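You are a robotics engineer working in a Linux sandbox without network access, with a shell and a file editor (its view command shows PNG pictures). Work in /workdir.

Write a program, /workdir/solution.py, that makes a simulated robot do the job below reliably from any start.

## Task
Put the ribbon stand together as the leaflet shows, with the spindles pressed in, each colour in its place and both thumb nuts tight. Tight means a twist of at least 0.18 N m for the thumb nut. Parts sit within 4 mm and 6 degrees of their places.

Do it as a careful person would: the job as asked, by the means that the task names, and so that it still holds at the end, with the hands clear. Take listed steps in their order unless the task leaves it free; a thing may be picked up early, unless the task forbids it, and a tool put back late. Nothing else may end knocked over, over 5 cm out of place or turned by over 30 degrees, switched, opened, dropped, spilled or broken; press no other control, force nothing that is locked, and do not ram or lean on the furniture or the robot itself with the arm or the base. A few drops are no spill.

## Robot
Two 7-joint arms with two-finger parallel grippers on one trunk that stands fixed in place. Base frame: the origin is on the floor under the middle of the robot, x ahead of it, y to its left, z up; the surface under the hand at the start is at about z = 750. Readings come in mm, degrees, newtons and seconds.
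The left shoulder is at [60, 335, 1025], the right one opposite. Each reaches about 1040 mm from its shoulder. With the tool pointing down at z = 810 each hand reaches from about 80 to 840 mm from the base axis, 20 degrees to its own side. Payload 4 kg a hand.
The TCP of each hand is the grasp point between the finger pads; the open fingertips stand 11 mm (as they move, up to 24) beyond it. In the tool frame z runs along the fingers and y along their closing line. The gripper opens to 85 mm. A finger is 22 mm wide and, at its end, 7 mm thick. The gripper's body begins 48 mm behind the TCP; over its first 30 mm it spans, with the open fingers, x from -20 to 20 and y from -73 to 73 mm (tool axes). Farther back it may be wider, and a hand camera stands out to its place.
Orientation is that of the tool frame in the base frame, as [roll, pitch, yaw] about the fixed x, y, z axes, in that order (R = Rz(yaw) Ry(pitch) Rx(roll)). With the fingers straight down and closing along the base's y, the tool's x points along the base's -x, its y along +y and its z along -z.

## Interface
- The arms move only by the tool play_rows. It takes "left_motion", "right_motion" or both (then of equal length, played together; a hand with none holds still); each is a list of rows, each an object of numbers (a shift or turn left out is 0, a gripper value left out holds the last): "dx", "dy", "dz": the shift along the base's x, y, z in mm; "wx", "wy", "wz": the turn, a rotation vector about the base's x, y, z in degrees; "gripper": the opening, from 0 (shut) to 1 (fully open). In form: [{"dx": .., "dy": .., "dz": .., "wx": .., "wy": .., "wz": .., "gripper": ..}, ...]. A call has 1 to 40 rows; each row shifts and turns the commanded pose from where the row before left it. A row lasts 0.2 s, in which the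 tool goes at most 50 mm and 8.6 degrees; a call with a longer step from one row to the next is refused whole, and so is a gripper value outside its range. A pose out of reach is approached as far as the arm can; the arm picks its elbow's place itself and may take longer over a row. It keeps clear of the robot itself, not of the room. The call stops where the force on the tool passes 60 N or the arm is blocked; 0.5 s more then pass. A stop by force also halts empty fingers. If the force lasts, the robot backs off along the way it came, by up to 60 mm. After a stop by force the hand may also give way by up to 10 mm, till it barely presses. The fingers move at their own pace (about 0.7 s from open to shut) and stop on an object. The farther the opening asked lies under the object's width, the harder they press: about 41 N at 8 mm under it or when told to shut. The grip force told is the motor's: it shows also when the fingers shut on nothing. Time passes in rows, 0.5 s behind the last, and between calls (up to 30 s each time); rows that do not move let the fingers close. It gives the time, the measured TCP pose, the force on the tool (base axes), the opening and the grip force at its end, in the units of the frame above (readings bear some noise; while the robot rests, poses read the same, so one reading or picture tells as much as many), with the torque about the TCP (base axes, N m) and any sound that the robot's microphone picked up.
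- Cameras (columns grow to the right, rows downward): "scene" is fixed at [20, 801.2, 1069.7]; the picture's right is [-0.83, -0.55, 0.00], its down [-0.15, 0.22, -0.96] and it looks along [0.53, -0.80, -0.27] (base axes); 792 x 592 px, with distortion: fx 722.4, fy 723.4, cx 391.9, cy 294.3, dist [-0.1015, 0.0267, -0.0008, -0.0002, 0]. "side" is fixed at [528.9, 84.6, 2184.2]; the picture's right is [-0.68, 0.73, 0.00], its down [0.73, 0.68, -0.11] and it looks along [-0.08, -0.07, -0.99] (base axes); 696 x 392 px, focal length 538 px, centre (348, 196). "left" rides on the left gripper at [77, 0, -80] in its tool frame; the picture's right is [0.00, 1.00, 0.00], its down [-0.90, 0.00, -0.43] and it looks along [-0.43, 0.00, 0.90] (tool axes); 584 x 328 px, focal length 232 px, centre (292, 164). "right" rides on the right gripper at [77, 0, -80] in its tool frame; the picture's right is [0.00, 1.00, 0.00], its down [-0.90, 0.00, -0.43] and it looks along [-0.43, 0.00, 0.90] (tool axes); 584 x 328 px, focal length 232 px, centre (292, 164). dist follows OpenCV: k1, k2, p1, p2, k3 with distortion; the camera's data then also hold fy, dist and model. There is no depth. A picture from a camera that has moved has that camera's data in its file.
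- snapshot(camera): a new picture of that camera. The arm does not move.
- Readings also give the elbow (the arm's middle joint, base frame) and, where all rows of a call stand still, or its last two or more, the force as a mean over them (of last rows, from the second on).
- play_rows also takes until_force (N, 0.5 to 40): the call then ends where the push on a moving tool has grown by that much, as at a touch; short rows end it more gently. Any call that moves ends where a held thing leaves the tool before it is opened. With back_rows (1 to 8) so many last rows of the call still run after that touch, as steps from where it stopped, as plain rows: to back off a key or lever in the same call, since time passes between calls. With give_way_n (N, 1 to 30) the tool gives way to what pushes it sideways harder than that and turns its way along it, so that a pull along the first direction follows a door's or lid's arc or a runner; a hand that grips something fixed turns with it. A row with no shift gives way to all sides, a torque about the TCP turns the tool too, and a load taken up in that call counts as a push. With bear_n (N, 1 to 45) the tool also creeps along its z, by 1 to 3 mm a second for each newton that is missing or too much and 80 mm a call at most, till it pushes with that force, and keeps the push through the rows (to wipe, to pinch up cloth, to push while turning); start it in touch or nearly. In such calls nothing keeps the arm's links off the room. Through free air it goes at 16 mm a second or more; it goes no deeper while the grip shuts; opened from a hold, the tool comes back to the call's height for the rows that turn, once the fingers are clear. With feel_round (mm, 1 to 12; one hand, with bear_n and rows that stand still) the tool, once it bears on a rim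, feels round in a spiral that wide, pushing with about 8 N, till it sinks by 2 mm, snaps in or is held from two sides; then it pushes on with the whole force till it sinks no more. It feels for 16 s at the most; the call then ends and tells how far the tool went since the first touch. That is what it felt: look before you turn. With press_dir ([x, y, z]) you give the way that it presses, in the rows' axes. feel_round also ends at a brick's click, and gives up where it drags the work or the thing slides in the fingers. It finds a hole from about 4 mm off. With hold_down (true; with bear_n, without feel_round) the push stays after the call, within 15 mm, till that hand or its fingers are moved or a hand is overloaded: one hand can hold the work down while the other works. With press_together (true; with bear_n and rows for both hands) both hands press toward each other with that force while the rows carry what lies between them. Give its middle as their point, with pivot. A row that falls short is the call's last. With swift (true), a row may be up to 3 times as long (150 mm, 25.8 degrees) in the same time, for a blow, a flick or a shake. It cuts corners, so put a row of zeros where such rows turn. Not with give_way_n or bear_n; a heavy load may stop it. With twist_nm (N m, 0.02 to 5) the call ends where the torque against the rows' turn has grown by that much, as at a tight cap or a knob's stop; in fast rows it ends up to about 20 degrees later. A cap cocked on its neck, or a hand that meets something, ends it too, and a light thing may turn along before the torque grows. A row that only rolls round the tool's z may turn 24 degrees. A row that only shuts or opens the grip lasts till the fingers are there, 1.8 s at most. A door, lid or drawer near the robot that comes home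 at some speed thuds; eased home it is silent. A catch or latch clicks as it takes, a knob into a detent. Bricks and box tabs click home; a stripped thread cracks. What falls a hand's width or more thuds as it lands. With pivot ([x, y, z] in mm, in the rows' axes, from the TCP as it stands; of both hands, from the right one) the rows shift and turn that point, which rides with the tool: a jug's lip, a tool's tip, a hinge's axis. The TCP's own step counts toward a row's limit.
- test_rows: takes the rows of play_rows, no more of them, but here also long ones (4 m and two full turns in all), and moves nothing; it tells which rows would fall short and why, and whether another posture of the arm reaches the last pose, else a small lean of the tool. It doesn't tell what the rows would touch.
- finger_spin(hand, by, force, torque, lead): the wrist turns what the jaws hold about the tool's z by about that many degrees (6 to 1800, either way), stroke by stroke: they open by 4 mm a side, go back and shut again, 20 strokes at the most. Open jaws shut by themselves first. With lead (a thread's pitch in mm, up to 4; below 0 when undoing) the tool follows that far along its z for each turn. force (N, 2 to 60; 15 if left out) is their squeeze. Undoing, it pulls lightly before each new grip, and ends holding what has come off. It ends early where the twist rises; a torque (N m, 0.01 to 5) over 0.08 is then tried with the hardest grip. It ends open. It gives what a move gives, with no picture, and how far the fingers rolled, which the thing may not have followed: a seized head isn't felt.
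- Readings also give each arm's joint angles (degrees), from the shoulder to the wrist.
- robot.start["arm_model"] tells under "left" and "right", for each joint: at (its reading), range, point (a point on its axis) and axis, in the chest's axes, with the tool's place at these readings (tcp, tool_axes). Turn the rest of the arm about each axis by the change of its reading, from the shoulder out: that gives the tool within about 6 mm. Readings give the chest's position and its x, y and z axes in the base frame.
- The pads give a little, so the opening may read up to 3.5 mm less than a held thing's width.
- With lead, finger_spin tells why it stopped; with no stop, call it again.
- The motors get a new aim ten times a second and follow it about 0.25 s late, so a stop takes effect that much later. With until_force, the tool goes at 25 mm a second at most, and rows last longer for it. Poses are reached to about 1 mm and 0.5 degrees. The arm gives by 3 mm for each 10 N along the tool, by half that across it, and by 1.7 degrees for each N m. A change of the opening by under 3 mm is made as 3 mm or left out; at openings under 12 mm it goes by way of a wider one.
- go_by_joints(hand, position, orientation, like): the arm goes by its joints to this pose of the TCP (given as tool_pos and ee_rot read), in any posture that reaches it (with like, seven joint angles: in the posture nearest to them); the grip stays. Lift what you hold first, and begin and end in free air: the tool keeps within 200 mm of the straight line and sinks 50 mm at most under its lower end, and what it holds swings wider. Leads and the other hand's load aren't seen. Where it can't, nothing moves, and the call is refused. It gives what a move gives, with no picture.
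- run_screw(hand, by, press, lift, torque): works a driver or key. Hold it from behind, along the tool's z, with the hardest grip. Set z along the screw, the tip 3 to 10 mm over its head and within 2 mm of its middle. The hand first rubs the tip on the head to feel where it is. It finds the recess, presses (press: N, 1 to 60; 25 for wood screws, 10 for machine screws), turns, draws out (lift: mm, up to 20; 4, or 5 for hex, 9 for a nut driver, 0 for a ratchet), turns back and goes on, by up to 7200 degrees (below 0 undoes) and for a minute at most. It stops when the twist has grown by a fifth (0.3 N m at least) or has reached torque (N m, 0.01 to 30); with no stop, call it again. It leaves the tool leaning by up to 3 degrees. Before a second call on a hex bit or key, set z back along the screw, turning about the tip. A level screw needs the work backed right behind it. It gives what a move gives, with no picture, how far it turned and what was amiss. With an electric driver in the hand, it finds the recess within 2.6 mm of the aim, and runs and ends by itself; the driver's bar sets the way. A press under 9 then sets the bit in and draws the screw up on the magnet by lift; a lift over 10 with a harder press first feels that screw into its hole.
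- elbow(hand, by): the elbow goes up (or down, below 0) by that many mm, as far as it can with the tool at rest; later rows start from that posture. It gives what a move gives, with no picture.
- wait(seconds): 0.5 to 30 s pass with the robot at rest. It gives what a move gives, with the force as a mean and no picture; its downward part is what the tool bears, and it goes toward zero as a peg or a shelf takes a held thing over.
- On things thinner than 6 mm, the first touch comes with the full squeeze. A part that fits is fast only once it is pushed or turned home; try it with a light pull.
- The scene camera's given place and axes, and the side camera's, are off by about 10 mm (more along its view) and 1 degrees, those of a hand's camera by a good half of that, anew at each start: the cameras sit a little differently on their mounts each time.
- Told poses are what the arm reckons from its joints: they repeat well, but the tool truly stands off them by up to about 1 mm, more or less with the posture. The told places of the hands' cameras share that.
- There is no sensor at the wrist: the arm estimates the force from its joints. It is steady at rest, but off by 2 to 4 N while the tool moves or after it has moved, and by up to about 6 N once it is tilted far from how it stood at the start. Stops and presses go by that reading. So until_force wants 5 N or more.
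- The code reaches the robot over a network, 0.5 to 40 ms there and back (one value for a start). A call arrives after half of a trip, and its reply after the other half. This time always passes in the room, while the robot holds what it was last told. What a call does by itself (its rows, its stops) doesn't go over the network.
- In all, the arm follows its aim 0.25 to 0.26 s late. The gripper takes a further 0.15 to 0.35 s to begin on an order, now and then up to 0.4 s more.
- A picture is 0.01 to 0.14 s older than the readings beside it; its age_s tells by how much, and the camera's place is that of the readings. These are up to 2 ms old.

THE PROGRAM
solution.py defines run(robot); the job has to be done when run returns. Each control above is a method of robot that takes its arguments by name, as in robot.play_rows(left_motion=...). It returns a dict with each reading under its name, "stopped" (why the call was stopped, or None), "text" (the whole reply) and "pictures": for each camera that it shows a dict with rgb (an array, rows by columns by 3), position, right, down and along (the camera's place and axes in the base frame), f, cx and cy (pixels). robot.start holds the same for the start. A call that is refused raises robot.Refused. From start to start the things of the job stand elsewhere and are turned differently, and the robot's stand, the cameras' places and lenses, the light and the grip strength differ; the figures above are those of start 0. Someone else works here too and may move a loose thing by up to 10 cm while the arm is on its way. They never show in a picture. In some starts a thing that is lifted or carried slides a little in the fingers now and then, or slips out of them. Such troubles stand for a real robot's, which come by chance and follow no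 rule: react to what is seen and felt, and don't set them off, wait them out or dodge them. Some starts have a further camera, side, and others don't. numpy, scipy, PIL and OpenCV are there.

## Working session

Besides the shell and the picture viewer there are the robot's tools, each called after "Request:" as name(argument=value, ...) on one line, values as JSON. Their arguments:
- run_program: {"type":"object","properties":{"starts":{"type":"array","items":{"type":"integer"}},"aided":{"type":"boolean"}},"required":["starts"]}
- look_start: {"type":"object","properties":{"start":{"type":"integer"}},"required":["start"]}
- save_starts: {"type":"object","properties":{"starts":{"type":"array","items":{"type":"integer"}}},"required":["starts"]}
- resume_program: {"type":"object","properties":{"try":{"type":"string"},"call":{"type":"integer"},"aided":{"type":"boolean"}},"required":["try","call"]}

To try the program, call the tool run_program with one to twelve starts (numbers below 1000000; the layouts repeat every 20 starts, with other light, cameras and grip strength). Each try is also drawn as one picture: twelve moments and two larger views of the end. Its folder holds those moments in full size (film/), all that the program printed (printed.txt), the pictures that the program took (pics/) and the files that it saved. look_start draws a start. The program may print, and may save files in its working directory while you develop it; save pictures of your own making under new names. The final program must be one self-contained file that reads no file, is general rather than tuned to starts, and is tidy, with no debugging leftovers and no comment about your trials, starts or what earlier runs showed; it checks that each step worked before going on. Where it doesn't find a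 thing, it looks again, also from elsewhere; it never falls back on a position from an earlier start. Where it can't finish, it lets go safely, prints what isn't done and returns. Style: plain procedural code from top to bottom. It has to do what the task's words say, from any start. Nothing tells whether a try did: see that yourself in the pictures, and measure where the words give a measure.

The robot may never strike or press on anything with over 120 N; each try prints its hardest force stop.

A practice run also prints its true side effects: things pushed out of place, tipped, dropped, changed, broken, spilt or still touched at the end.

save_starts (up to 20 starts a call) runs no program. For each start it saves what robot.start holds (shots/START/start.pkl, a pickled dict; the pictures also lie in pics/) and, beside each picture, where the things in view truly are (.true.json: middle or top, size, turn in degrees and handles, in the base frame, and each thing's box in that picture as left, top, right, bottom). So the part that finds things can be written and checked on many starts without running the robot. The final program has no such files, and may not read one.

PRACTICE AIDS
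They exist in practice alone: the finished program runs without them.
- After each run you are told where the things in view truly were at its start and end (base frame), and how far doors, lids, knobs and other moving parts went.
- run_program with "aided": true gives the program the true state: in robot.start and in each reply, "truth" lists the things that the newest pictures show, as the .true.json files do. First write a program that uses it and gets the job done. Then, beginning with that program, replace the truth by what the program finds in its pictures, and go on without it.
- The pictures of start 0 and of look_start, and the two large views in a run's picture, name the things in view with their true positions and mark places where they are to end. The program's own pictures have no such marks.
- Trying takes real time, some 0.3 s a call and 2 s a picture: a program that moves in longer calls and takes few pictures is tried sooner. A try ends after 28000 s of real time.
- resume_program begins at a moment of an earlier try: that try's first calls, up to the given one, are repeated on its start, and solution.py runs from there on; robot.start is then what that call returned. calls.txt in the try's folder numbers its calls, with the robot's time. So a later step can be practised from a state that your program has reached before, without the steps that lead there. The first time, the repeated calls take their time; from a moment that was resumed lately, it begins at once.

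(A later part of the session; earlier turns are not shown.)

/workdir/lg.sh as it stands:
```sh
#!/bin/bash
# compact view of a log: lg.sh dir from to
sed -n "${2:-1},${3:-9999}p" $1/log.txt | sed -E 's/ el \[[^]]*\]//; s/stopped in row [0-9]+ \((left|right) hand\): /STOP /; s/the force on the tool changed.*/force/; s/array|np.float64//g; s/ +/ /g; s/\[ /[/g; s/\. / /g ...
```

Request:
run_program(starts=[61,62,64,65,66,67,68,69,71,72,73,76], aided=true)

```text
start 61: the program ran to its end; ended at 624 s after 369 calls; force stops 0; side effects: none; picture: runs/015_start61/film.png
truly, at the start (base frame, mm): ribbon stand base middle [562.0, 48.0, 818.0], turned -164.0 degrees; white ribbon spool middle [462.0, 409.0, 775.0], turned -90.0 degrees; red ribbon spool middle [375.0, -345.0, 764.0], turned -90.0 degrees; pink ribbon spool middle [380.0, 453.0, 764.0], turned -90.0 degrees; yellow ribbon spool middle [457.0, -300.0, 768.0], turned -90.0 degrees; green ribbon spool middle [380.0, 277.0, 768.0], turned -90.0 degrees; purple ribbon spool middle [374.0, -169.0, 768.0], turned -90.0 degrees; black ribbon spool middle [380.0, 365.0, 764.0], turned -90.0 degrees; orange ribbon spool middle [456.0, -212.0, 764.0], turned -90.0 degrees; blue ribbon spool middle [375.0, -257.0, 764.0], turned -90.0 degrees; brown ribbon spool middle [462.0, 321.0, 764.0], turned -90.0 degrees; ribbon guide middle [533.0, -256.0, 774.0], turned -90.0 degrees; top bar middle [375.0, 50.0, 756.0], turned -90.0 degrees; spindle middle [530.0, 455.0, 813.0], turned -90.0 degrees; spindle middle [530.0, 400.0, 813.0], turned -90.0 degrees; spindle middle [530.0, 345.0, 813.0], turned -90.0 degrees
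truly, at the end (base frame, mm): ribbon stand base middle [562.0, 48.0, 818.0], turned -164.0 degrees; white ribbon spool middle [646.0, 53.0, 795.0], turned -93.0 degrees; red ribbon spool middle [646.0, 54.0, 827.0], turned -87.0 degrees; pink ribbon spool middle [646.0, 53.0, 848.0], turned -96.0 degrees; yellow ribbon spool middle [567.0, 30.0, 788.0], turned -90.0 degrees; green ribbon spool middle [568.0, 31.0, 816.0], turned -96.0 degrees; purple ribbon spool middle [567.0, 31.0, 844.0], turned -90.0 degrees; black ribbon spool middle [489.0, 8.0, 785.0], turned -99.0 degrees; orange ribbon spool middle [489.0, 7.0, 806.0], turned -85.0 degrees; blue ribbon spool middle [489.0, 7.0, 827.0], turned -89.0 degrees; brown ribbon spool middle [489.0, 8.0, 848.0], turned -93.0 degrees; ribbon guide middle [555.0, 90.0, 798.0], turned -163.0 degrees; top bar middle [375.0, 50.0, 756.0], turned -90.0 degrees; spindle middle [567.0, 31.0, 817.0], turned -94.0 degrees; spindle middle [646.0, 54.0, 817.0], turned -91.0 degrees; spindle middle [488.0, 8.0, 817.0], turned -89.0 degrees
Not done: bar, nut 1, nut 2
clock 623.5 pictures 91

start 62: the program ran to its end; ended at 661 s after 396 calls; force stops 0; side effects: none; picture: runs/015_start62/film.png
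truly, at the start (base frame, mm): ribbon stand base middle [515.0, 50.0, 818.0], turned -90.0 degrees; white ribbon spool middle [473.0, 464.0, 775.0], turned 175.0 degrees; red ribbon spool middle [379.0, -343.0, 764.0], turned -90.0 degrees; pink ribbon spool middle [380.0, 453.0, 764.0], turned -90.0 degrees; yellow ribbon spool middle [461.0, -299.0, 768.0], turned -90.0 degrees; green ribbon spool middle [380.0, 277.0, 768.0], turned -90.0 degrees; purple ribbon spool middle [379.0, -167.0, 768.0], turned -90.0 degrees; black ribbon spool middle [380.0, 365.0, 764.0], turned -90.0 degrees; orange ribbon spool middle [461.0, -211.0, 764.0], turned -90.0 degrees; blue ribbon spool middle [379.0, -255.0, 764.0], turned -90.0 degrees; brown ribbon spool middle [462.0, 321.0, 764.0], turned -90.0 degrees; ribbon guide middle [537.0, -255.0, 774.0], turned -90.0 degrees; top bar middle [364.0, 60.0, 756.0], turned -84.0 degrees; spindle middle [530.0, 455.0, 813.0], turned -90.0 degrees; spindle middle [530.0, 400.0, 813.0], turned -90.0 degrees; spindle middle [530.0, 345.0, 813.0], turned -90.0 degrees
truly, at the end (base frame, mm): ribbon stand base middle [515.0, 50.0, 818.0], turned -90.0 degrees; white ribbon spool middle [532.0, 132.0, 795.0], turned 136.0 degrees; red ribbon spool middle [533.0, 132.0, 827.0], turned -68.0 degrees; pink ribbon spool middle [532.0, 133.0, 848.0], turned -125.0 degrees; yellow ribbon spool middle [533.0, 50.0, 788.0], turned -87.0 degrees; green ribbon spool middle [533.0, 50.0, 816.0], turned -95.0 degrees; purple ribbon spool middle [533.0, 51.0, 844.0], turned -87.0 degrees; black ribbon spool middle [532.0, -32.0, 785.0], turned -118.0 degrees; orange ribbon spool middle [533.0, -32.0, 806.0], turned -89.0 degrees; blue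 ribbon spool middle [533.0, -32.0, 827.0], turned -87.0 degrees; brown ribbon spool middle [533.0, -32.0, 848.0], turned -102.0 degrees; ribbon guide middle [473.0, 56.0, 798.0], turned -90.0 degrees; top bar middle [364.0, 61.0, 756.0], turned -84.0 degrees; spindle middle [533.0, -32.0, 817.0], turned -111.0 degrees; spindle middle [533.0, 50.0, 817.0], turned -89.0 degrees; spindle middle [533.0, 132.0, 817.0], turned -91.0 degrees
Not done: bar, nut 1, nut 2
clock 660.8 pictures 110

start 64: the program ran to its end; ended at 949 s after 374 calls; force stops 0; side effects: none; picture: runs/015_start64/film.png
truly, at the start (base frame, mm): ribbon stand base middle [542.0, 127.0, 818.0], turned 1.0 degrees; white ribbon spool middle [419.0, 556.0, 775.0], turned 63.0 degrees; red ribbon spool middle [330.0, -253.0, 764.0], turned -90.0 degrees; pink ribbon spool middle [339.0, 559.0, 764.0], turned -92.0 degrees; yellow ribbon spool middle [430.0, -249.0, 768.0], turned -45.0 degrees; green ribbon spool middle [333.0, 383.0, 768.0], turned -92.0 degrees; purple ribbon spool middle [330.0, -77.0, 768.0], turned -90.0 degrees; black ribbon spool middle [336.0, 471.0, 764.0], turned -92.0 degrees; orange ribbon spool middle [412.0, -121.0, 764.0], turned -90.0 degrees; blue ribbon spool middle [330.0, -165.0, 764.0], turned -90.0 degrees; brown ribbon spool middle [416.0, 424.0, 764.0], turned -92.0 degrees; ribbon guide middle [488.0, -165.0, 774.0], turned -90.0 degrees; top bar middle [321.0, 137.0, 756.0], turned -84.0 degrees; spindle middle [489.0, 555.0, 813.0], turned -92.0 degrees; spindle middle [487.0, 500.0, 813.0], turned -92.0 degrees; spindle middle [485.0, 445.0, 813.0], turned -92.0 degrees
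truly, at the end (base frame, mm): ribbon stand base middle [542.0, 127.0, 818.0], turned 1.0 degrees; white ribbon spool middle [459.0, 145.0, 795.0], turned 63.0 degrees; red ribbon spool middle [459.0, 143.0, 827.0], turned -88.0 degrees; pink ribbon spool middle [459.0, 143.0, 848.0], turned -98.0 degrees; yellow ribbon spool middle [541.0, 144.0, 788.0], turned -48.0 degrees; green ribbon spool middle [541.0, 145.0, 816.0], turned -91.0 degrees; purple ribbon spool middle [542.0, 145.0, 844.0], turned -84.0 degrees; black ribbon spool middle [623.0, 145.0, 785.0], turned -90.0 degrees; orange ribbon spool middle [624.0, 146.0, 806.0], turned -80.0 degrees; blue ribbon spool middle [624.0, 146.0, 827.0], turned -87.0 degrees; brown ribbon spool middle [624.0, 146.0, 848.0], turned -93.0 degrees; ribbon guide middle [548.0, 86.0, 798.0], turned 1.0 degrees; top bar middle [541.0, 145.0, 871.0], turned 1.0 degrees; spindle middle [623.0, 146.0, 817.0], turned -100.0 degrees; spindle middle [541.0, 145.0, 817.0], turned -112.0 degrees; spindle middle [459.0, 144.0, 817.0], turned -92.0 degrees
Not done: nut 1 (not fast)
clock 949.1 pictures 88

start 65: the program ran to its end; ended at 635 s after 391 calls; force stops 0; side effects: none; picture: runs/015_start65/film.png
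truly, at the start (base frame, mm): ribbon stand base middle [515.0, 0.0, 818.0], turned -90.0 degrees; white ribbon spool middle [468.0, 364.0, 775.0], turned -90.0 degrees; red ribbon spool middle [380.0, -403.0, 764.0], turned -90.0 degrees; pink ribbon spool middle [386.0, 408.0, 764.0], turned -90.0 degrees; yellow ribbon spool middle [454.0, -372.0, 768.0], turned 100.0 degrees; green ribbon spool middle [386.0, 232.0, 768.0], turned -90.0 degrees; purple ribbon spool middle [380.0, -227.0, 768.0], turned -90.0 degrees; black ribbon spool middle [386.0, 320.0, 764.0], turned -90.0 degrees; orange ribbon spool middle [462.0, -271.0, 764.0], turned -90.0 degrees; blue ribbon spool middle [380.0, -315.0, 764.0], turned -90.0 degrees; brown ribbon spool middle [468.0, 276.0, 764.0], turned -90.0 degrees; ribbon guide middle [538.0, -315.0, 774.0], turned -90.0 degrees; top bar middle [362.0, -16.0, 756.0], turned -94.0 degrees; spindle middle [536.0, 410.0, 813.0], turned -90.0 degrees; spindle middle [536.0, 355.0, 813.0], turned -90.0 degrees; spindle middle [536.0, 300.0, 813.0], turned -90.0 degrees
truly, at the end (base frame, mm): ribbon stand base middle [515.0, 0.0, 818.0], turned -90.0 degrees; white ribbon spool middle [533.0, 82.0, 795.0], turned -114.0 degrees; red ribbon spool middle [533.0, 82.0, 827.0], turned -58.0 degrees; pink ribbon spool middle [533.0, 82.0, 848.0], turned -115.0 degrees; yellow ribbon spool middle [532.0, 0.0, 788.0], turned 101.0 degrees; green ribbon spool middle [533.0, 0.0, 816.0], turned -92.0 degrees; purple ribbon spool middle [532.0, -1.0, 844.0], turned -89.0 degrees; black ribbon spool middle [533.0, -82.0, 785.0], turned -104.0 degrees; orange ribbon spool middle [532.0, -83.0, 806.0], turned -81.0 degrees; blue ribbon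 spool middle [533.0, -82.0, 827.0], turned -74.0 degrees; brown ribbon spool middle [532.0, -83.0, 848.0], turned -91.0 degrees; ribbon guide middle [472.0, 7.0, 798.0], turned -90.0 degrees; top bar middle [527.0, -1.0, 882.0], turned -88.0 degrees; spindle middle [533.0, -82.0, 817.0], turned -100.0 degrees; spindle middle [533.0, 0.0, 817.0], turned -87.0 degrees; spindle middle [533.0, 82.0, 817.0], turned -90.0 degrees
Not done: bar, nut 1, nut 2
clock 635.2 pictures 101

start 66: the program ran to its end; ended at 966 s after 556 calls; force stops 0; side effects: none; picture: runs/015_start66/film.png
truly, at the start (base frame, mm): ribbon stand base middle [665.0, 50.0, 818.0], turned -90.0 degrees; white ribbon spool middle [617.0, 453.0, 775.0], turned -113.0 degrees; red ribbon spool middle [530.0, -353.0, 764.0], turned -90.0 degrees; pink ribbon spool middle [521.0, 454.0, 764.0], turned -36.0 degrees; yellow ribbon spool middle [602.0, -318.0, 768.0], turned 8.0 degrees; green ribbon spool middle [530.0, 277.0, 768.0], turned -90.0 degrees; purple ribbon spool middle [530.0, -177.0, 768.0], turned -90.0 degrees; black ribbon spool middle [530.0, 365.0, 764.0], turned -90.0 degrees; orange ribbon spool middle [612.0, -221.0, 764.0], turned -90.0 degrees; blue ribbon spool middle [530.0, -265.0, 764.0], turned -90.0 degrees; brown ribbon spool middle [612.0, 321.0, 764.0], turned -90.0 degrees; ribbon guide middle [688.0, -265.0, 774.0], turned -90.0 degrees; top bar middle [523.0, 56.0, 756.0], turned -88.0 degrees; spindle middle [680.0, 455.0, 813.0], turned -90.0 degrees; spindle middle [680.0, 400.0, 813.0], turned -90.0 degrees; spindle middle [680.0, 345.0, 813.0], turned -90.0 degrees
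truly, at the end (base frame, mm): ribbon stand base middle [665.0, 50.0, 818.0], turned -90.0 degrees; white ribbon spool middle [684.0, 132.0, 795.0], turned -143.0 degrees; red ribbon spool middle [683.0, 132.0, 827.0], turned -83.0 degrees; pink ribbon spool middle [683.0, 132.0, 848.0], turned -60.0 degrees; yellow ribbon spool middle [683.0, 49.0, 788.0], turned 6.0 degrees; green ribbon spool middle [683.0, 50.0, 816.0], turned -91.0 degrees; purple ribbon spool middle [683.0, 50.0, 844.0], turned -91.0 degrees; black ribbon spool middle [683.0, -32.0, 785.0], turned -108.0 degrees; orange ribbon spool middle [682.0, -33.0, 806.0], turned -69.0 degrees; blue ribbon spool middle [683.0, -33.0, 827.0], turned -73.0 degrees; brown ribbon spool middle [683.0, -32.0, 848.0], turned -95.0 degrees; ribbon guide middle [623.0, 54.0, 798.0], turned -90.0 degrees; top bar middle [681.0, 50.0, 882.0], turned -89.0 degrees; spindle middle [683.0, -32.0, 817.0], turned -100.0 degrees; spindle middle [683.0, 132.0, 817.0], turned -90.0 degrees; spindle middle [683.0, 50.0, 817.0], turned -91.0 degrees
Not done: bar, nut 1, nut 2
clock 965.8 pictures 191

start 67: the program ran to its end; ended at 610 s after 370 calls; force stops 0; side effects: none; picture: runs/015_start67/film.png
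truly, at the start (base frame, mm): ribbon stand base middle [615.0, 0.0, 818.0], turned -90.0 degrees; white ribbon spool middle [562.0, 359.0, 775.0], turned -90.0 degrees; red ribbon spool middle [472.0, -400.0, 764.0], turned -90.0 degrees; pink ribbon spool middle [480.0, 403.0, 764.0], turned -90.0 degrees; yellow ribbon spool middle [554.0, -356.0, 768.0], turned -90.0 degrees; green ribbon spool middle [480.0, 227.0, 768.0], turned -90.0 degrees; purple ribbon spool middle [473.0, -224.0, 768.0], turned -90.0 degrees; black ribbon spool middle [480.0, 315.0, 764.0], turned -90.0 degrees; orange ribbon spool middle [554.0, -268.0, 764.0], turned -90.0 degrees; blue ribbon spool middle [472.0, -312.0, 764.0], turned -90.0 degrees; brown ribbon spool middle [562.0, 271.0, 764.0], turned -90.0 degrees; ribbon guide middle [630.0, -313.0, 774.0], turned -90.0 degrees; top bar middle [483.0, -12.0, 756.0], turned -91.0 degrees; spindle middle [630.0, 405.0, 813.0], turned -90.0 degrees; spindle middle [630.0, 350.0, 813.0], turned -90.0 degrees; spindle middle [630.0, 295.0, 813.0], turned -90.0 degrees
truly, at the end (base frame, mm): ribbon stand base middle [615.0, 0.0, 818.0], turned -90.0 degrees; white ribbon spool middle [633.0, 82.0, 795.0], turned -109.0 degrees; red ribbon spool middle [634.0, 82.0, 827.0], turned -69.0 degrees; pink ribbon spool middle [633.0, 83.0, 848.0], turned -107.0 degrees; yellow ribbon spool middle [632.0, -1.0, 788.0], turned -92.0 degrees; green ribbon spool middle [633.0, 0.0, 816.0], turned -90.0 degrees; purple ribbon spool middle [633.0, 0.0, 844.0], turned -91.0 degrees; black ribbon spool middle [633.0, -82.0, 785.0], turned -99.0 degrees; orange ribbon spool middle [633.0, -83.0, 806.0], turned -84.0 degrees; blue ribbon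 spool middle [633.0, -83.0, 827.0], turned -78.0 degrees; brown ribbon spool middle [633.0, -82.0, 848.0], turned -95.0 degrees; ribbon guide middle [573.0, 6.0, 798.0], turned -90.0 degrees; top bar middle [632.0, 0.0, 882.0], turned -89.0 degrees; spindle middle [633.0, -82.0, 817.0], turned -94.0 degrees; spindle middle [633.0, 82.0, 817.0], turned -92.0 degrees; spindle middle [633.0, 0.0, 817.0], turned -93.0 degrees
Not done: bar, nut 1, nut 2
clock 610.4 pictures 103

start 68: the program ran to its end; ended at 955 s after 366 calls; force stops 0; side effects: none; picture: runs/015_start68/film.png
truly, at the start (base frame, mm): ribbon stand base middle [615.0, 100.0, 818.0], turned -90.0 degrees; white ribbon spool middle [562.0, 459.0, 775.0], turned -90.0 degrees; red ribbon spool middle [480.0, -303.0, 764.0], turned -90.0 degrees; pink ribbon spool middle [480.0, 503.0, 764.0], turned -90.0 degrees; yellow ribbon spool middle [570.0, -280.0, 768.0], turned -36.0 degrees; green ribbon spool middle [480.0, 327.0, 768.0], turned -90.0 degrees; purple ribbon spool middle [480.0, -127.0, 768.0], turned -90.0 degrees; black ribbon spool middle [480.0, 415.0, 764.0], turned -90.0 degrees; orange ribbon spool middle [562.0, -171.0, 764.0], turned -90.0 degrees; blue ribbon spool middle [480.0, -215.0, 764.0], turned -90.0 degrees; brown ribbon spool middle [562.0, 371.0, 764.0], turned -90.0 degrees; ribbon guide middle [638.0, -215.0, 774.0], turned -90.0 degrees; top bar middle [466.0, 83.0, 756.0], turned -86.0 degrees; spindle middle [630.0, 505.0, 813.0], turned -90.0 degrees; spindle middle [630.0, 450.0, 813.0], turned -90.0 degrees; spindle middle [630.0, 395.0, 813.0], turned -90.0 degrees
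truly, at the end (base frame, mm): ribbon stand base middle [615.0, 100.0, 818.0], turned -90.0 degrees; white ribbon spool middle [634.0, 182.0, 795.0], turned -128.0 degrees; red ribbon spool middle [634.0, 181.0, 827.0], turned -84.0 degrees; pink ribbon spool middle [634.0, 182.0, 848.0], turned -87.0 degrees; yellow ribbon spool middle [633.0, 99.0, 788.0], turned -38.0 degrees; green ribbon spool middle [634.0, 99.0, 816.0], turned -95.0 degrees; purple ribbon spool middle [634.0, 99.0, 844.0], turned -84.0 degrees; black ribbon spool middle [634.0, 18.0, 785.0], turned -124.0 degrees; orange ribbon spool middle [633.0, 17.0, 806.0], turned -83.0 degrees; blue ribbon spool middle [633.0, 17.0, 827.0], turned -90.0 degrees; brown ribbon spool middle [633.0, 17.0, 848.0], turned -107.0 degrees; ribbon guide middle [573.0, 99.0, 791.0], turned -90.0 degrees; top bar middle [634.0, 99.0, 871.0], turned -90.0 degrees; spindle middle [633.0, 100.0, 817.0], turned -89.0 degrees; spindle middle [633.0, 18.0, 817.0], turned -105.0 degrees; spindle middle [633.0, 182.0, 817.0], turned -87.0 degrees
Not done: nut 2 (not fast)
clock 955.4 pictures 86

start 69: the program ran to its end; ended at 564 s after 349 calls; force stops 0; side effects: none; picture: runs/015_start69/film.png
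truly, at the start (base frame, mm): ribbon stand base middle [565.0, 100.0, 818.0], turned -90.0 degrees; white ribbon spool middle [512.0, 459.0, 775.0], turned -90.0 degrees; red ribbon spool middle [430.0, -303.0, 764.0], turned -90.0 degrees; pink ribbon spool middle [430.0, 503.0, 764.0], turned -90.0 degrees; yellow ribbon spool middle [512.0, -259.0, 768.0], turned -90.0 degrees; green ribbon spool middle [430.0, 327.0, 768.0], turned -90.0 degrees; purple ribbon spool middle [430.0, -127.0, 768.0], turned -90.0 degrees; black ribbon spool middle [430.0, 415.0, 764.0], turned -90.0 degrees; orange ribbon spool middle [512.0, -171.0, 764.0], turned -90.0 degrees; blue ribbon spool middle [430.0, -215.0, 764.0], turned -90.0 degrees; brown ribbon spool middle [512.0, 371.0, 764.0], turned -90.0 degrees; ribbon guide middle [588.0, -215.0, 774.0], turned -90.0 degrees; top bar middle [425.0, 100.0, 756.0], turned -90.0 degrees; spindle middle [580.0, 505.0, 813.0], turned -90.0 degrees; spindle middle [580.0, 450.0, 813.0], turned -90.0 degrees; spindle middle [580.0, 395.0, 813.0], turned -90.0 degrees
truly, at the end (base frame, mm): ribbon stand base middle [565.0, 100.0, 818.0], turned -90.0 degrees; white ribbon spool middle [583.0, 183.0, 795.0], turned -123.0 degrees; red ribbon spool middle [583.0, 182.0, 827.0], turned -90.0 degrees; pink ribbon spool middle [583.0, 183.0, 848.0], turned -119.0 degrees; yellow ribbon spool middle [582.0, 100.0, 788.0], turned -91.0 degrees; green ribbon spool middle [583.0, 101.0, 816.0], turned -83.0 degrees; purple ribbon spool middle [583.0, 101.0, 844.0], turned -81.0 degrees; black ribbon spool middle [583.0, 19.0, 785.0], turned -128.0 degrees; orange ribbon spool middle [583.0, 18.0, 806.0], turned -85.0 degrees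; blue ribbon spool middle [583.0, 18.0, 827.0], turned -89.0 degrees; brown ribbon spool middle [583.0, 18.0, 848.0], turned -110.0 degrees; ribbon guide middle [523.0, 103.0, 798.0], turned -90.0 degrees; top bar middle [582.0, 100.0, 882.0], turned -89.0 degrees; spindle middle [583.0, 18.0, 817.0], turned -107.0 degrees; spindle middle [583.0, 182.0, 817.0], turned -86.0 degrees; spindle middle [583.0, 100.0, 817.0], turned -88.0 degrees
Not done: bar, nut 1, nut 2
clock 564.3 pictures 92

start 71: the program ran to its end; ended at 1106 s after 589 calls; force stops 0; side effects: none; picture: runs/015_start71/film.png
truly, at the start (base frame, mm): ribbon stand base middle [678.0, 13.0, 818.0], turned -177.0 degrees; white ribbon spool middle [562.0, 359.0, 775.0], turned -90.0 degrees; red ribbon spool middle [480.0, -403.0, 764.0], turned -90.0 degrees; pink ribbon spool middle [480.0, 403.0, 764.0], turned -90.0 degrees; yellow ribbon spool middle [562.0, -359.0, 768.0], turned -90.0 degrees; green ribbon spool middle [480.0, 227.0, 768.0], turned -90.0 degrees; purple ribbon spool middle [480.0, -227.0, 768.0], turned -90.0 degrees; black ribbon spool middle [480.0, 315.0, 764.0], turned -90.0 degrees; orange ribbon spool middle [562.0, -271.0, 764.0], turned -90.0 degrees; blue ribbon spool middle [480.0, -315.0, 764.0], turned -90.0 degrees; brown ribbon spool middle [562.0, 271.0, 764.0], turned -90.0 degrees; ribbon guide middle [638.0, -315.0, 774.0], turned -90.0 degrees; top bar middle [461.0, 5.0, 756.0], turned -91.0 degrees; spindle middle [630.0, 405.0, 813.0], turned -90.0 degrees; spindle middle [630.0, 350.0, 813.0], turned -90.0 degrees; spindle middle [630.0, 295.0, 813.0], turned -90.0 degrees
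truly, at the end (base frame, mm): ribbon stand base middle [678.0, 14.0, 818.0], turned -178.0 degrees; white ribbon spool middle [760.0, 0.0, 795.0], turned -96.0 degrees; red ribbon spool middle [760.0, -1.0, 827.0], turned -88.0 degrees; pink ribbon spool middle [760.0, 0.0, 848.0], turned -94.0 degrees; yellow ribbon spool middle [678.0, -4.0, 788.0], turned -90.0 degrees; green ribbon spool middle [678.0, -4.0, 816.0], turned -99.0 degrees; purple ribbon spool middle [678.0, -5.0, 844.0], turned -93.0 degrees; black ribbon spool middle [596.0, -8.0, 785.0], turned -91.0 degrees; orange ribbon spool middle [596.0, -8.0, 806.0], turned -91.0 degrees; blue ribbon spool middle [596.0, -8.0, 827.0], turned -86.0 degrees; brown ribbon spool middle [596.0, -7.0, 848.0], turned -92.0 degrees; ribbon guide middle [676.0, 56.0, 791.0], turned -178.0 degrees; top bar middle [678.0, -5.0, 871.0], turned -178.0 degrees; spindle middle [760.0, -1.0, 817.0], turned -91.0 degrees; spindle middle [678.0, -4.0, 817.0], turned -90.0 degrees; spindle middle [596.0, -7.0, 817.0], turned -96.0 degrees
The ribbon stand is put together.
clock 1105.7 pictures 99

start 72: the program ran to its end; ended at 1032 s after 582 calls; force stops 0; side effects: none; picture: runs/015_start72/film.png
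truly, at the start (base frame, mm): ribbon stand base middle [665.0, 150.0, 818.0], turned -90.0 degrees; white ribbon spool middle [612.0, 509.0, 775.0], turned -90.0 degrees; red ribbon spool middle [525.0, -261.0, 764.0], turned -90.0 degrees; pink ribbon spool middle [530.0, 553.0, 764.0], turned -90.0 degrees; yellow ribbon spool middle [603.0, -251.0, 768.0], turned -11.0 degrees; green ribbon spool middle [530.0, 377.0, 768.0], turned -90.0 degrees; purple ribbon spool middle [525.0, -85.0, 768.0], turned -90.0 degrees; black ribbon spool middle [539.0, 481.0, 764.0], turned -87.0 degrees; orange ribbon spool middle [607.0, -129.0, 764.0], turned -90.0 degrees; blue ribbon spool middle [525.0, -173.0, 764.0], turned -90.0 degrees; brown ribbon spool middle [612.0, 421.0, 764.0], turned -90.0 degrees; ribbon guide middle [683.0, -173.0, 774.0], turned -90.0 degrees; top bar middle [519.0, 137.0, 756.0], turned -91.0 degrees; spindle middle [680.0, 555.0, 813.0], turned -90.0 degrees; spindle middle [680.0, 500.0, 813.0], turned -90.0 degrees; spindle middle [680.0, 445.0, 813.0], turned -90.0 degrees
truly, at the end (base frame, mm): ribbon stand base middle [671.0, 142.0, 818.0], turned -94.0 degrees; white ribbon spool middle [694.0, 222.0, 795.0], turned -128.0 degrees; red ribbon spool middle [694.0, 222.0, 827.0], turned -115.0 degrees; pink ribbon spool middle [695.0, 222.0, 848.0], turned -88.0 degrees; yellow ribbon spool middle [689.0, 140.0, 788.0], turned -18.0 degrees; green ribbon spool middle [688.0, 140.0, 816.0], turned -92.0 degrees; purple ribbon spool middle [689.0, 140.0, 844.0], turned -93.0 degrees; black ribbon spool middle [683.0, 58.0, 785.0], turned -103.0 degrees; orange ribbon spool middle [683.0, 59.0, 806.0], turned -94.0 degrees;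 blue ribbon spool middle [683.0, 58.0, 827.0], turned -94.0 degrees; brown ribbon spool middle [683.0, 59.0, 848.0], turned -110.0 degrees; ribbon guide middle [629.0, 144.0, 791.0], turned -94.0 degrees; top bar middle [690.0, 140.0, 871.0], turned -94.0 degrees; spindle middle [683.0, 58.0, 817.0], turned -104.0 degrees; spindle middle [694.0, 222.0, 817.0], turned -94.0 degrees; spindle middle [689.0, 140.0, 817.0], turned -96.0 degrees
Not done: nut 1 (not fast)
clock 1031.7 pictures 89

start 73: the program ran to its end; ended at 130 s after 67 calls; force stops 0; side effects: none; picture: runs/015_start73/film.png
truly, at the start (base frame, mm): ribbon stand base middle [685.0, 37.0, 818.0], turned 168.0 degrees; white ribbon spool middle [562.0, 409.0, 775.0], turned -90.0 degrees; red ribbon spool middle [480.0, -353.0, 764.0], turned -90.0 degrees; pink ribbon spool middle [480.0, 453.0, 764.0], turned -90.0 degrees; yellow ribbon spool middle [560.0, -351.0, 768.0], turned 113.0 degrees; green ribbon spool middle [480.0, 277.0, 768.0], turned -90.0 degrees; purple ribbon spool middle [480.0, -177.0, 768.0], turned -90.0 degrees; black ribbon spool middle [480.0, 365.0, 764.0], turned -90.0 degrees; orange ribbon spool middle [562.0, -221.0, 764.0], turned -90.0 degrees; blue ribbon spool middle [480.0, -265.0, 764.0], turned -90.0 degrees; brown ribbon spool middle [562.0, 321.0, 764.0], turned -90.0 degrees; ribbon guide middle [638.0, -265.0, 774.0], turned -90.0 degrees; top bar middle [463.0, 34.0, 756.0], turned -89.0 degrees; spindle middle [630.0, 455.0, 813.0], turned -90.0 degrees; spindle middle [630.0, 400.0, 813.0], turned -90.0 degrees; spindle middle [630.0, 345.0, 813.0], turned -90.0 degrees
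truly, at the end (base frame, mm): ribbon stand base middle [685.0, 37.0, 818.0], turned 168.0 degrees; white ribbon spool middle [562.0, 409.0, 775.0], turned -90.0 degrees; red ribbon spool middle [480.0, -353.0, 764.0], turned -90.0 degrees; pink ribbon spool middle [480.0, 453.0, 764.0], turned -90.0 degrees; yellow ribbon spool middle [560.0, -351.0, 768.0], turned 113.0 degrees; green ribbon spool middle [480.0, 277.0, 768.0], turned -90.0 degrees; purple ribbon spool middle [480.0, -177.0, 768.0], turned -90.0 degrees; black ribbon spool middle [480.0, 365.0, 764.0], turned -90.0 degrees; orange ribbon spool middle [562.0, -221.0, 764.0], turned -90.0 degrees; blue ribbon spool middle [480.0, -265.0, 764.0], turned -90.0 degrees; brown ribbon spool middle [562.0, 321.0, 764.0], turned -90.0 degrees; ribbon guide middle [638.0, -265.0, 774.0], turned -90.0 degrees; top bar middle [463.0, 34.0, 756.0], turned -89.0 degrees; spindle middle [630.0, 455.0, 813.0], turned -90.0 degrees; spindle middle [630.0, 400.0, 813.0], turned -90.0 degrees; spindle middle [630.0, 345.0, 813.0], turned -90.0 degrees
Not done: spindle 1, spindle 2, spindle 3, white, yellow, black, red, green, orange, pink, purple, blue, brown, guide, bar, nut 1, nut 2
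clock 129.6 pictures 22

start 76: the program ran to its end; ended at 284 s after 168 calls; force stops 0; side effects: none; picture: runs/015_start76/film.png
truly, at the start (base frame, mm): ribbon stand base middle [665.0, 100.0, 818.0], turned -90.0 degrees; white ribbon spool middle [612.0, 459.0, 775.0], turned -90.0 degrees; red ribbon spool middle [530.0, -303.0, 764.0], turned -90.0 degrees; pink ribbon spool middle [530.0, 503.0, 764.0], turned -90.0 degrees; yellow ribbon spool middle [620.0, -305.0, 768.0], turned -165.0 degrees; green ribbon spool middle [530.0, 327.0, 768.0], turned -90.0 degrees; purple ribbon spool middle [530.0, -127.0, 768.0], turned -90.0 degrees; black ribbon spool middle [530.0, 415.0, 764.0], turned -90.0 degrees; orange ribbon spool middle [612.0, -171.0, 764.0], turned -90.0 degrees; blue ribbon spool middle [530.0, -215.0, 764.0], turned -90.0 degrees; brown ribbon spool middle [612.0, 371.0, 764.0], turned -90.0 degrees; ribbon guide middle [688.0, -215.0, 774.0], turned -90.0 degrees; top bar middle [515.0, 101.0, 756.0], turned -90.0 degrees; spindle middle [680.0, 505.0, 813.0], turned -90.0 degrees; spindle middle [680.0, 450.0, 813.0], turned -90.0 degrees; spindle middle [680.0, 395.0, 813.0], turned -90.0 degrees
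truly, at the end (base frame, mm): ribbon stand base middle [665.0, 100.0, 818.0], turned -90.0 degrees; white ribbon spool middle [684.0, 182.0, 795.0], turned -126.0 degrees; red ribbon spool middle [529.0, -304.0, 764.0], turned -90.0 degrees; pink ribbon spool middle [530.0, 503.0, 764.0], turned -90.0 degrees; yellow ribbon spool middle [683.0, 101.0, 788.0], turned -165.0 degrees; green ribbon spool middle [530.0, 327.0, 768.0], turned -90.0 degrees; purple ribbon spool middle [530.0, -127.0, 768.0], turned -90.0 degrees; black ribbon spool middle [684.0, 18.0, 785.0], turned -112.0 degrees; orange ribbon spool middle [612.0, -171.0, 764.0], turned -90.0 degrees; blue ribbon spool middle [530.0, -215.0, 764.0], turned -90.0 degrees; brown ribbon spool middle [612.0, 371.0, 764.0], turned -90.0 degrees; ribbon guide middle [688.0, -215.0, 774.0], turned -90.0 degrees; top bar middle [515.0, 101.0, 756.0], turned -90.0 degrees; spindle middle [683.0, 100.0, 817.0], turned -85.0 degrees; spindle middle [683.0, 18.0, 817.0], turned -96.0 degrees; spindle middle [683.0, 182.0, 817.0], turned -93.0 degrees
Not done: red, green, orange, pink, purple, blue, brown, guide, bar, nut 1, nut 2
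clock 283.8 pictures 38
```

```bash
cd /workdir; cat > sec.sh <<'E'
#!/bin/bash
# sec.sh run 'from pattern' lines
n=$(grep -n "$2" runs/$1/log.txt | head -1 | cut -d: -f1); ./lg.sh runs/$1 $((n+${4:-0})) $((n+$3))
E
chmod +x sec.sh; W=230 ./sec.sh 015_start69 "PLAN guide" 62
```

```text
 425.7 PLAN guide {'hand': 'right', 'offset': -41, 'lean': 0, 'take': ([587.5, -256.1, 807.2, 89.9, 0 , 0 ]), 'leave': ([522.6, 59.9, 823.7, 90.1, 0 , 0 ]), 'drop': (2.8191727493141983), 'cost': (5.133585353703334)}
 429.3 move l [400 430 944 45 0 0.] err [0 -0.5 0 0.4 -0 0.1] F [1.0, -1.8, 0.3] o 85.2 
 433.6 move r [594.1 -217 934 89.9 0 0 ] err [-0.5 -0.2 -0.3 0.1 0.1 -0.1] F [-0.6, -0.4, -1.0] o 43.5 
 433.6 look 63 r take
 433.6 spot guide True [587.9 -215.1 754 ] q0.71 q0.71 n230 vs truth [-0.1 -0.1 0 ] tilt 0
 436.0 move r [587.9 -256.1 836 90 0 0 ] err [-0.6 0.1 0.1 0 0.1 -0 ] F [-0.7, -0.2, -1.1] o 23.7 
 436.0 look 64 r take
 436.0 spot guide True [588.1 -216.2 754 ] q0.76 q0.76 n166 vs truth [0.1 -1.2 0 ] tilt 0
 437.0 move r [588.1 -257.2 830 90 0 0 ] err [0.2 0.2 0.1 0 0.1 -0.1] F [-0.1, 0.9, -0.1] o 23.7 
 438.7 move r [588.1 -257.2 807.2 90 0 0 ] err [-0.9 0.4 -0.9 0 0.1 -0 ] F [-0.1, -0.2, -1.0] o 23.7 8 
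 440.0 fingers r 0 -> 8.1 Tz -0.05 
 441.3 move r [588.1 -257.2 829.2 90 0 0 ] err [0.4 -0.4 0.3 0 -0 0 ] F [-1.0, 0.9, -2.0] o 8.1 
 441.3 TAKE guide held
 443.1 move r [588.3 -257.4 951.5 90 0 0 ] err [0 0.3 -0.2 0 -0 0 ] F [0.0, -0.2, -2.2] o 8.1 
 446.4 move r [522.6 60.3 951.4 90.1 0.1 -0 ] err [-0.2 -0.5 -0.5 -0.1 -0.1 0 ] F [-1.0, -1.6, -0.3] o 8.1 
 446.4 look 65 r line_up
 446.4 inhand guide True shift [0.7 0 0 ] tilt 0.1 q0.57 n94 vs truth [-0.6 -1 0.4] tilt 1
 446.4 stand True [564.8 100 750 ] -0.02 q0.79 n535 vs truth [-0.2 0 0.5] tilt 0
 449.0 move r [522.7 58.8 848.4 90 0.1 -0 ] err [-0.1 0.4 -0.1 0 -0.1 0 ] F [-1.8, -0.7, -1.9] o 8.1 
 449.0 look 66 r line_up
 449.0 inhand guide True shift [-0.3 0.2 0 ] tilt 0.1 q0.75 n81 vs truth [-0.2 -0.9 -0.2] tilt 1
 449.0 stand True [565 100.7 750 ] -0.05 q0.68 n298 vs truth [0 0.7 0.5] tilt 0
 450.5 move r [522.9 59.8 840.4 90.1 0.1 -0 ] err [0.2 0.3 0.1 -0.1 -0.1 0 ] F [-0.8, 0.7, -0.9] o 8.1 
 451.8 move r [522.9 59.8 825.7 90.1 0.1 -0 ] err [0.7 -1.1 7.4 -0.1 0.5 -0.1] F [-1.7, 0.9, -1.8] o 8.1 7 STOP force
 452.7 move r [523.6 58.7 836.1 90 0.6 -0.1] err [-0.1 0.2 0.1 0 0.1 0 ] F [-1.5, -0.3, -1.6] o 8.1 
 454.2 move r [522.9 59.8 829.1 90.1 0.1 -0 ] err [0.2 0.8 2.3 -0.2 1 -0.1] F [-0.2, -2.1, 1.8] o 8.1 7 
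 455.2 move r [522.9 59.8 825.7 90.1 0.1 -0 ] err [0.2 0.2 1.8 -0.2 0.9 -0.1] F [-1.7, -1.5, 2.9] o 8.1 7 
 456.3 fingers r 16 -> 15.9 Tz -0.1 
 458.2 move r [523 59.9 929 90 0.5 -0 ] err [-0.7 -0.6 -1.7 0.4 -0.6 -0.1] F [-1.2, -0.7, -1.1] o 15.9 
 458.2 PLACE guide placed True
 460.0 move r [529.5 96.2 944 90.2 0.2 0 ] err [-0.1 0 -0.9 0 -0.3 0.3] F [-0.8, -1.5, -0.7] o 85.2 
 460.0 look 67 r look_round
 460.0 stand True [565 100.2 750 ] 0.02 q0.70 n915 vs truth [0 0.2 0.5] tilt 0
 460.0 SEATED guide True q0.78 n217 vs truth [0 -2.8 -7.5] tilt 4
 460.0 PLAN bar {'hand': 'left', 'offset': 0, 'lean': 0, 'take': ([425 , 100.6, 777.6, -89.9, 0 , 0 ]), 'leave': ([583 , 100.2, 892.6, -90 , 0 , 0 ]), 'drop': (0.0), 'cost': (1.2607225032294336)}
 464.7 move r [400 -430 944 -45 0 0.] err [0.3 -0.8 -1 -0.1 -0.1 0 ] F [-2.1, 1.1, -0.3] o 85.2 
 469.0 move l [424.3 100.8 934 -89.9 0 0 ] err [-0.4 -1.3 -0.5 0.3 -0.1 0.1] F [0.7, -0.7, -0.9] o 64.5 
 469.0 look 68 l take
 469.0 spot bar True [424.6 100.6 750 ] q0.95 q0.95 n205 vs truth [-0.4 0.6 0 ] tilt 0
 471.3 move l [424.6 100.6 804 -89.9 0 0 ] err [-1 -0.8 -0.3 0.3 -0.1 0 ] F [0.3, -0.3, -1.2] o 44.4 
 471.3 look 69 l take
 471.3 spot bar True [424 100.6 750 ] q0.86 q0.86 n164 vs truth [-1 0.6 0 ] tilt 0
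 472.3 move l [424 100.6 798 -89.9 0 0 ] err [0.2 -0.4 0.1 0.3 -0.1 0.1] F [-0.9, -1.4, -0.6] o 44.4 
 474.0 move l [424 100.6 777.6 -89.9 0 0 ] err [0.2 -0.4 0.1 -0.1 -0.1 0 ] F [0.7, 0.0, -1.4] o 44.4 8 
 475.3 fingers l 0 -> 27.9 Tz 0.16 
 476.6 move l [424 100.6 799.6 -89.9 0 0 ] err [0.7 0.2 -0.2 -0.2 -0.1 0 ] F [-0.2, 1.0, -1.8] o 27.9 
 476.6 TAKE bar held
 478.6 move l [424.3 100.7 927 -90 -0 0 ] err [0 0.4 0.1 -0.1 -0.1 0 ] F [-2.1, -0.8, -3.7] o 27.9 
 480.9 move l [583 99.9 926.8 -90 -0.1 0 ] err [0.2 0.1 0.2 -0 0.2 0.1] F [-0.4, -0.8, -0.5] o 27.9 
 480.9 look 70 l line_up
 480.9 inhand bar True shift [-0 0.5 -0 ] tilt 0.2 q0.80 n38 vs truth [-0.3 0.3 0.2] tilt 0
 480.9 stand True [563.8 101.6 750 ] 0.77 q0.56 n315 vs truth [-1.2 1.6 0.5] tilt 0
 482.5 move l [582.3 101.5 926.8 -89.3 -0.1 -0 ] err [-0.1 -0.1 0.2 0.2 0.2 0.1] F [-0.6, -1.7, -0.1] o 27.9 
 482.5 look 71 l line_up
 482.5 inhand bar True shift [0 -0 0.] tilt 0.2 q0.81 n70 vs truth [-1.3 0.7 0.2] tilt 0
 482.5 stand True [563.6 101.5 750 ] 0.86 q0.59 n316 vs truth [-1.4 1.5 0.5] tilt 0
 484.1 move l [582.1 101.4 918.8 -89.2 -0.1 -0 ] err [0.1 -0 -0.6 0.1 0.2 0.1] F [0.0, -0.4, 0.1] o 27.9 
 485.4 move l [582.1 101.4 892.3 -89.2 -0.1 -0 ] err [-0.4 -0.4 21.6 0.1 0.3 0 ] F [-2.1, -0.4, -1.4] o 27.9 7 STOP force
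 486.3 move l [581.7 101 916.9 -89.1 0.2 0 ] err [0.2 -0.1 -0.1 -0.1 -0.1 -0 ] F [-0.7, -0.4, -1.3] o 27.9 
 487.8 move l [582.1 101.4 909.9 -89.2 -0.1 -0 ] err [0.1 -0.3 0.7 0 -0 -0.1] F [-1.2, -4.3, 0.9] o 27.9 7 
 489.2 move l [582.1 101.4 892.3 -89.2 -0.1 -0 ] err [-0 -1 11.6 0 -0.4 0.1] F [0.1, -4.8, -0.1] o 27.9 7 STOP force
 490.1 move l [582.1 100.4 906.9 -89.2 -0.5 0.1] err [0.3 -0.3 -2 -0.1 -0.2 -0.2] F [0.1, -5.4, -2.7] o 27.9 
 491.7 move l [582.1 101.4 899.9 -89.2 -0.1 -0 ] err [0.2 -1 4.2 -0.1 -0.2 -0.1] F [-0.1, -3.1, 0.6] o 27.9 7 STOP force
```

```bash
cd /workdir && for s in 61 62 64 65 66 67 68 69 71 72; do echo == $s; grep -E "spot guide|inhand guide|SEATED guide" runs/015_start$s/log.txt | cut -c1-150; done
```

```text
== 61
  453.6  spot guide True [ 532.3 -256.2  754. ] q0.67 q0.67 n227 vs truth [-0.7 -0.2  0. ] tilt 0
  456.0  spot guide True [ 532.2 -257.5  754. ] q0.71 q0.71 n159 vs truth [-0.8 -1.5  0. ] tilt 0
  466.6  inhand guide True shift [-2.  -0.1  0. ] tilt 0.2 q0.75 n74 vs truth [-4.1 -0.5 -0.7] tilt 0
  469.2  inhand guide True shift [ 0.5 -0.1 -0. ] tilt 0.2 q0.80 n67 vs truth [-4.  -0.1  0.2] tilt 0
  477.4 SEATED guide True q0.70 n199 vs truth [-4.7 -1.2 -7.5] tilt 4
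== 62
  579.8  spot guide True [ 537.2 -254.8  754. ] q0.66 q0.66 n226 vs truth [0.2 0.2 0. ] tilt 0
  582.1  spot guide True [ 537.3 -256.6  754. ] q0.71 q0.71 n119 vs truth [ 0.3 -1.6  0. ] tilt 0
  592.1  inhand guide True shift [-0.7 -0.1 -0. ] tilt 0.2 q0.73 n56 vs truth [ 0.3 -3.2  0.5] tilt 1
  594.7  inhand guide True shift [-0.7  0.1  0. ] tilt 0.1 q0.65 n59 vs truth [-0.4 -3.8 -0.5] tilt 1
  602.9 SEATED guide True q0.76 n197 vs truth [-0.3 -5.9 -7.5] tilt 4
== 64
  428.4  spot guide True [ 487.8 -165.2  754. ] q0.64 q0.64 n198 vs truth [-0.2 -0.2  0. ] tilt 0
  430.8  spot guide True [ 487.4 -162.   754. ] q0.64 q0.64 n161 vs truth [-0.6  3.   0. ] tilt 0
  441.2  inhand guide True shift [-0.9  0.2  4. ] tilt 1.4 q0.75 n56 vs truth [-3.4  0.  -2.5] tilt 3
  443.6  inhand guide True shift [-0.3 -0.1 -0. ] tilt 0.1 q0.86 n66 vs truth [-1.6 -0.7  2.7] tilt 5
  454.9 SEATED guide True q0.71 n210 vs truth [-5.3 -1.2 -7.5] tilt 4
== 65
  449.9  spot guide True [ 537.5 -316.6  754. ] q0.65 q0.65 n208 vs truth [-0.5 -1.6  0. ] tilt 0
  452.2  spot guide True [ 538.2 -318.   754. ] q0.70 q0.70 n124 vs truth [ 0.2 -3.   0. ] tilt 0
  462.4  inhand guide True shift [-2.4  0.4 -0. ] tilt 0.0 q0.76 n36 vs truth [ 1.  -5.6  0. ] tilt 1
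  464.9  inhand guide True shift [-1.  -0.1 -0. ] tilt 0.0 q0.68 n63 vs truth [ 0.8 -6.7  0.1] tilt 1
  472.5 SEATED guide True q0.81 n199 vs truth [ 0.4 -7.5 -7.5] tilt 4
== 66
  433.5  spot guide True [ 687.6 -265.6  754. ] q0.66 q0.66 n201 vs truth [-0.4 -0.6  0. ] tilt 0
  435.9  spot guide True [ 687.5 -267.8  754. ] q0.72 q0.72 n120 vs truth [-0.5 -2.8  0. ] tilt 0
  446.1  inhand guide True shift [-0.1 -0.5  0. ] tilt 0.2 q0.83 n37 vs truth [-0.5 -3.2 -0.2] tilt 0
  448.7  inhand guide True shift [-0.2  0.   0. ] tilt 0.3 q0.84 n69 vs truth [-0.6 -3.6  0.2] tilt 0
  456.2 SEATED guide True q0.68 n193 vs truth [ 0.2 -4.7 -7.5] tilt 4
== 67
  433.1  spot guide True [ 630.  -311.7  754. ] q0.80 q0.80 n202 vs truth [-0.   1.3  0. ] tilt 0
  435.5  spot guide True [ 629.9 -313.8  754. ] q0.75 q0.75 n164 vs truth [-0.1 -0.8  0. ] tilt 0
  445.2  inhand guide True shift [-1.7 -0.5  0. ] tilt 0.4 q0.82 n40 vs truth [-0.2 -0.8  4.5] tilt 5
  447.8  inhand guide True shift [-0.7  0.1 -0. ] tilt 0.2 q0.81 n82 vs truth [-0.5 -1.9  4.7] tilt 5
  459.3 SEATED guide True q0.75 n200 vs truth [-0.4 -5.4 -7.5] tilt 4
== 68
  431.8  spot guide True [ 638.3 -214.4  754. ] q0.75 q0.75 n228 vs truth [0.3 0.6 0. ] tilt 0
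  434.1  spot guide True [ 637.9 -216.1  754. ] q0.74 q0.74 n176 vs truth [-0.1 -1.1  0. ] tilt 0
  444.5  inhand guide True shift [ 0.4 -0.1  0. ] tilt 0.1 q0.80 n99 vs truth [-0.5 -0.6 -0.1] tilt 0
  447.2  inhand guide True shift [ 0.2  0.  -0. ] tilt 0.1 q0.75 n99 vs truth [-0.3 -0.4 -0.1] tilt 0
  457.8 SEATED guide True q0.75 n216 vs truth [ 0.2  1.3 -0.5] tilt 0
== 69
  433.6  spot guide True [ 587.9 -215.1  754. ] q0.71 q0.71 n230 vs truth [-0.1 -0.1  0. ] tilt 0
  436.0  spot guide True [ 588.1 -216.2  754. ] q0.76 q0.76 n166 vs truth [ 0.1 -1.2  0. ] tilt 0
  446.4  inhand guide True shift [0.7 0.  0. ] tilt 0.1 q0.57 n94 vs truth [-0.6 -1.   0.4] tilt 1
  449.0  inhand guide True shift [-0.3  0.2  0. ] tilt 0.1 q0.75 n81 vs truth [-0.2 -0.9 -0.2] tilt 1
  460.0 SEATED guide True q0.78 n217 vs truth [ 0.  -2.8 -7.5] tilt 4
== 71
  424.0  spot guide True [ 637.9 -314.9  754. ] q0.79 q0.79 n204 vs truth [-0.1  0.1  0. ] tilt 0
  426.1  spot guide True [ 638.1 -316.9  754. ] q0.83 q0.83 n187 vs truth [ 0.1 -1.9  0. ] tilt 0
  436.7  inhand guide True shift [ 0.2 -0.3  0. ] tilt 0.2 q0.88 n89 vs truth [-1.7  0.6 -0.2] tilt 0
  439.3  inhand guide True shift [0.3 0.  0. ] tilt 0.2 q0.89 n98 vs truth [-1.1  0.1  0.1] tilt 0
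  447.2 SEATED guide True q0.73 n191 vs truth [-0.4  0.2 -0.5] tilt 0
== 72
  407.5  spot guide True [ 682.6 -173.4  754. ] q0.72 q0.72 n216 vs truth [-0.4 -0.4  0. ] tilt 0
  409.6  spot guide True [ 682.7 -174.2  754. ] q0.79 q0.79 n182 vs truth [-0.3 -1.2  0. ] tilt 0
  419.5  inhand guide True shift [-0.6 -0.1 -0.2] tilt 0.3 q0.90 n103 vs truth [-0.7 -0.9 -0.1] tilt 0
  422.0  inhand guide True shift [ 0.2 -0.   0. ] tilt 0.3 q0.76 n104 vs truth [ 0.  -1.   0.1] tilt 0
  430.0 SEATED guide True q0.67 n211 vs truth [ 0.   1.  -0.5] tilt 0
```

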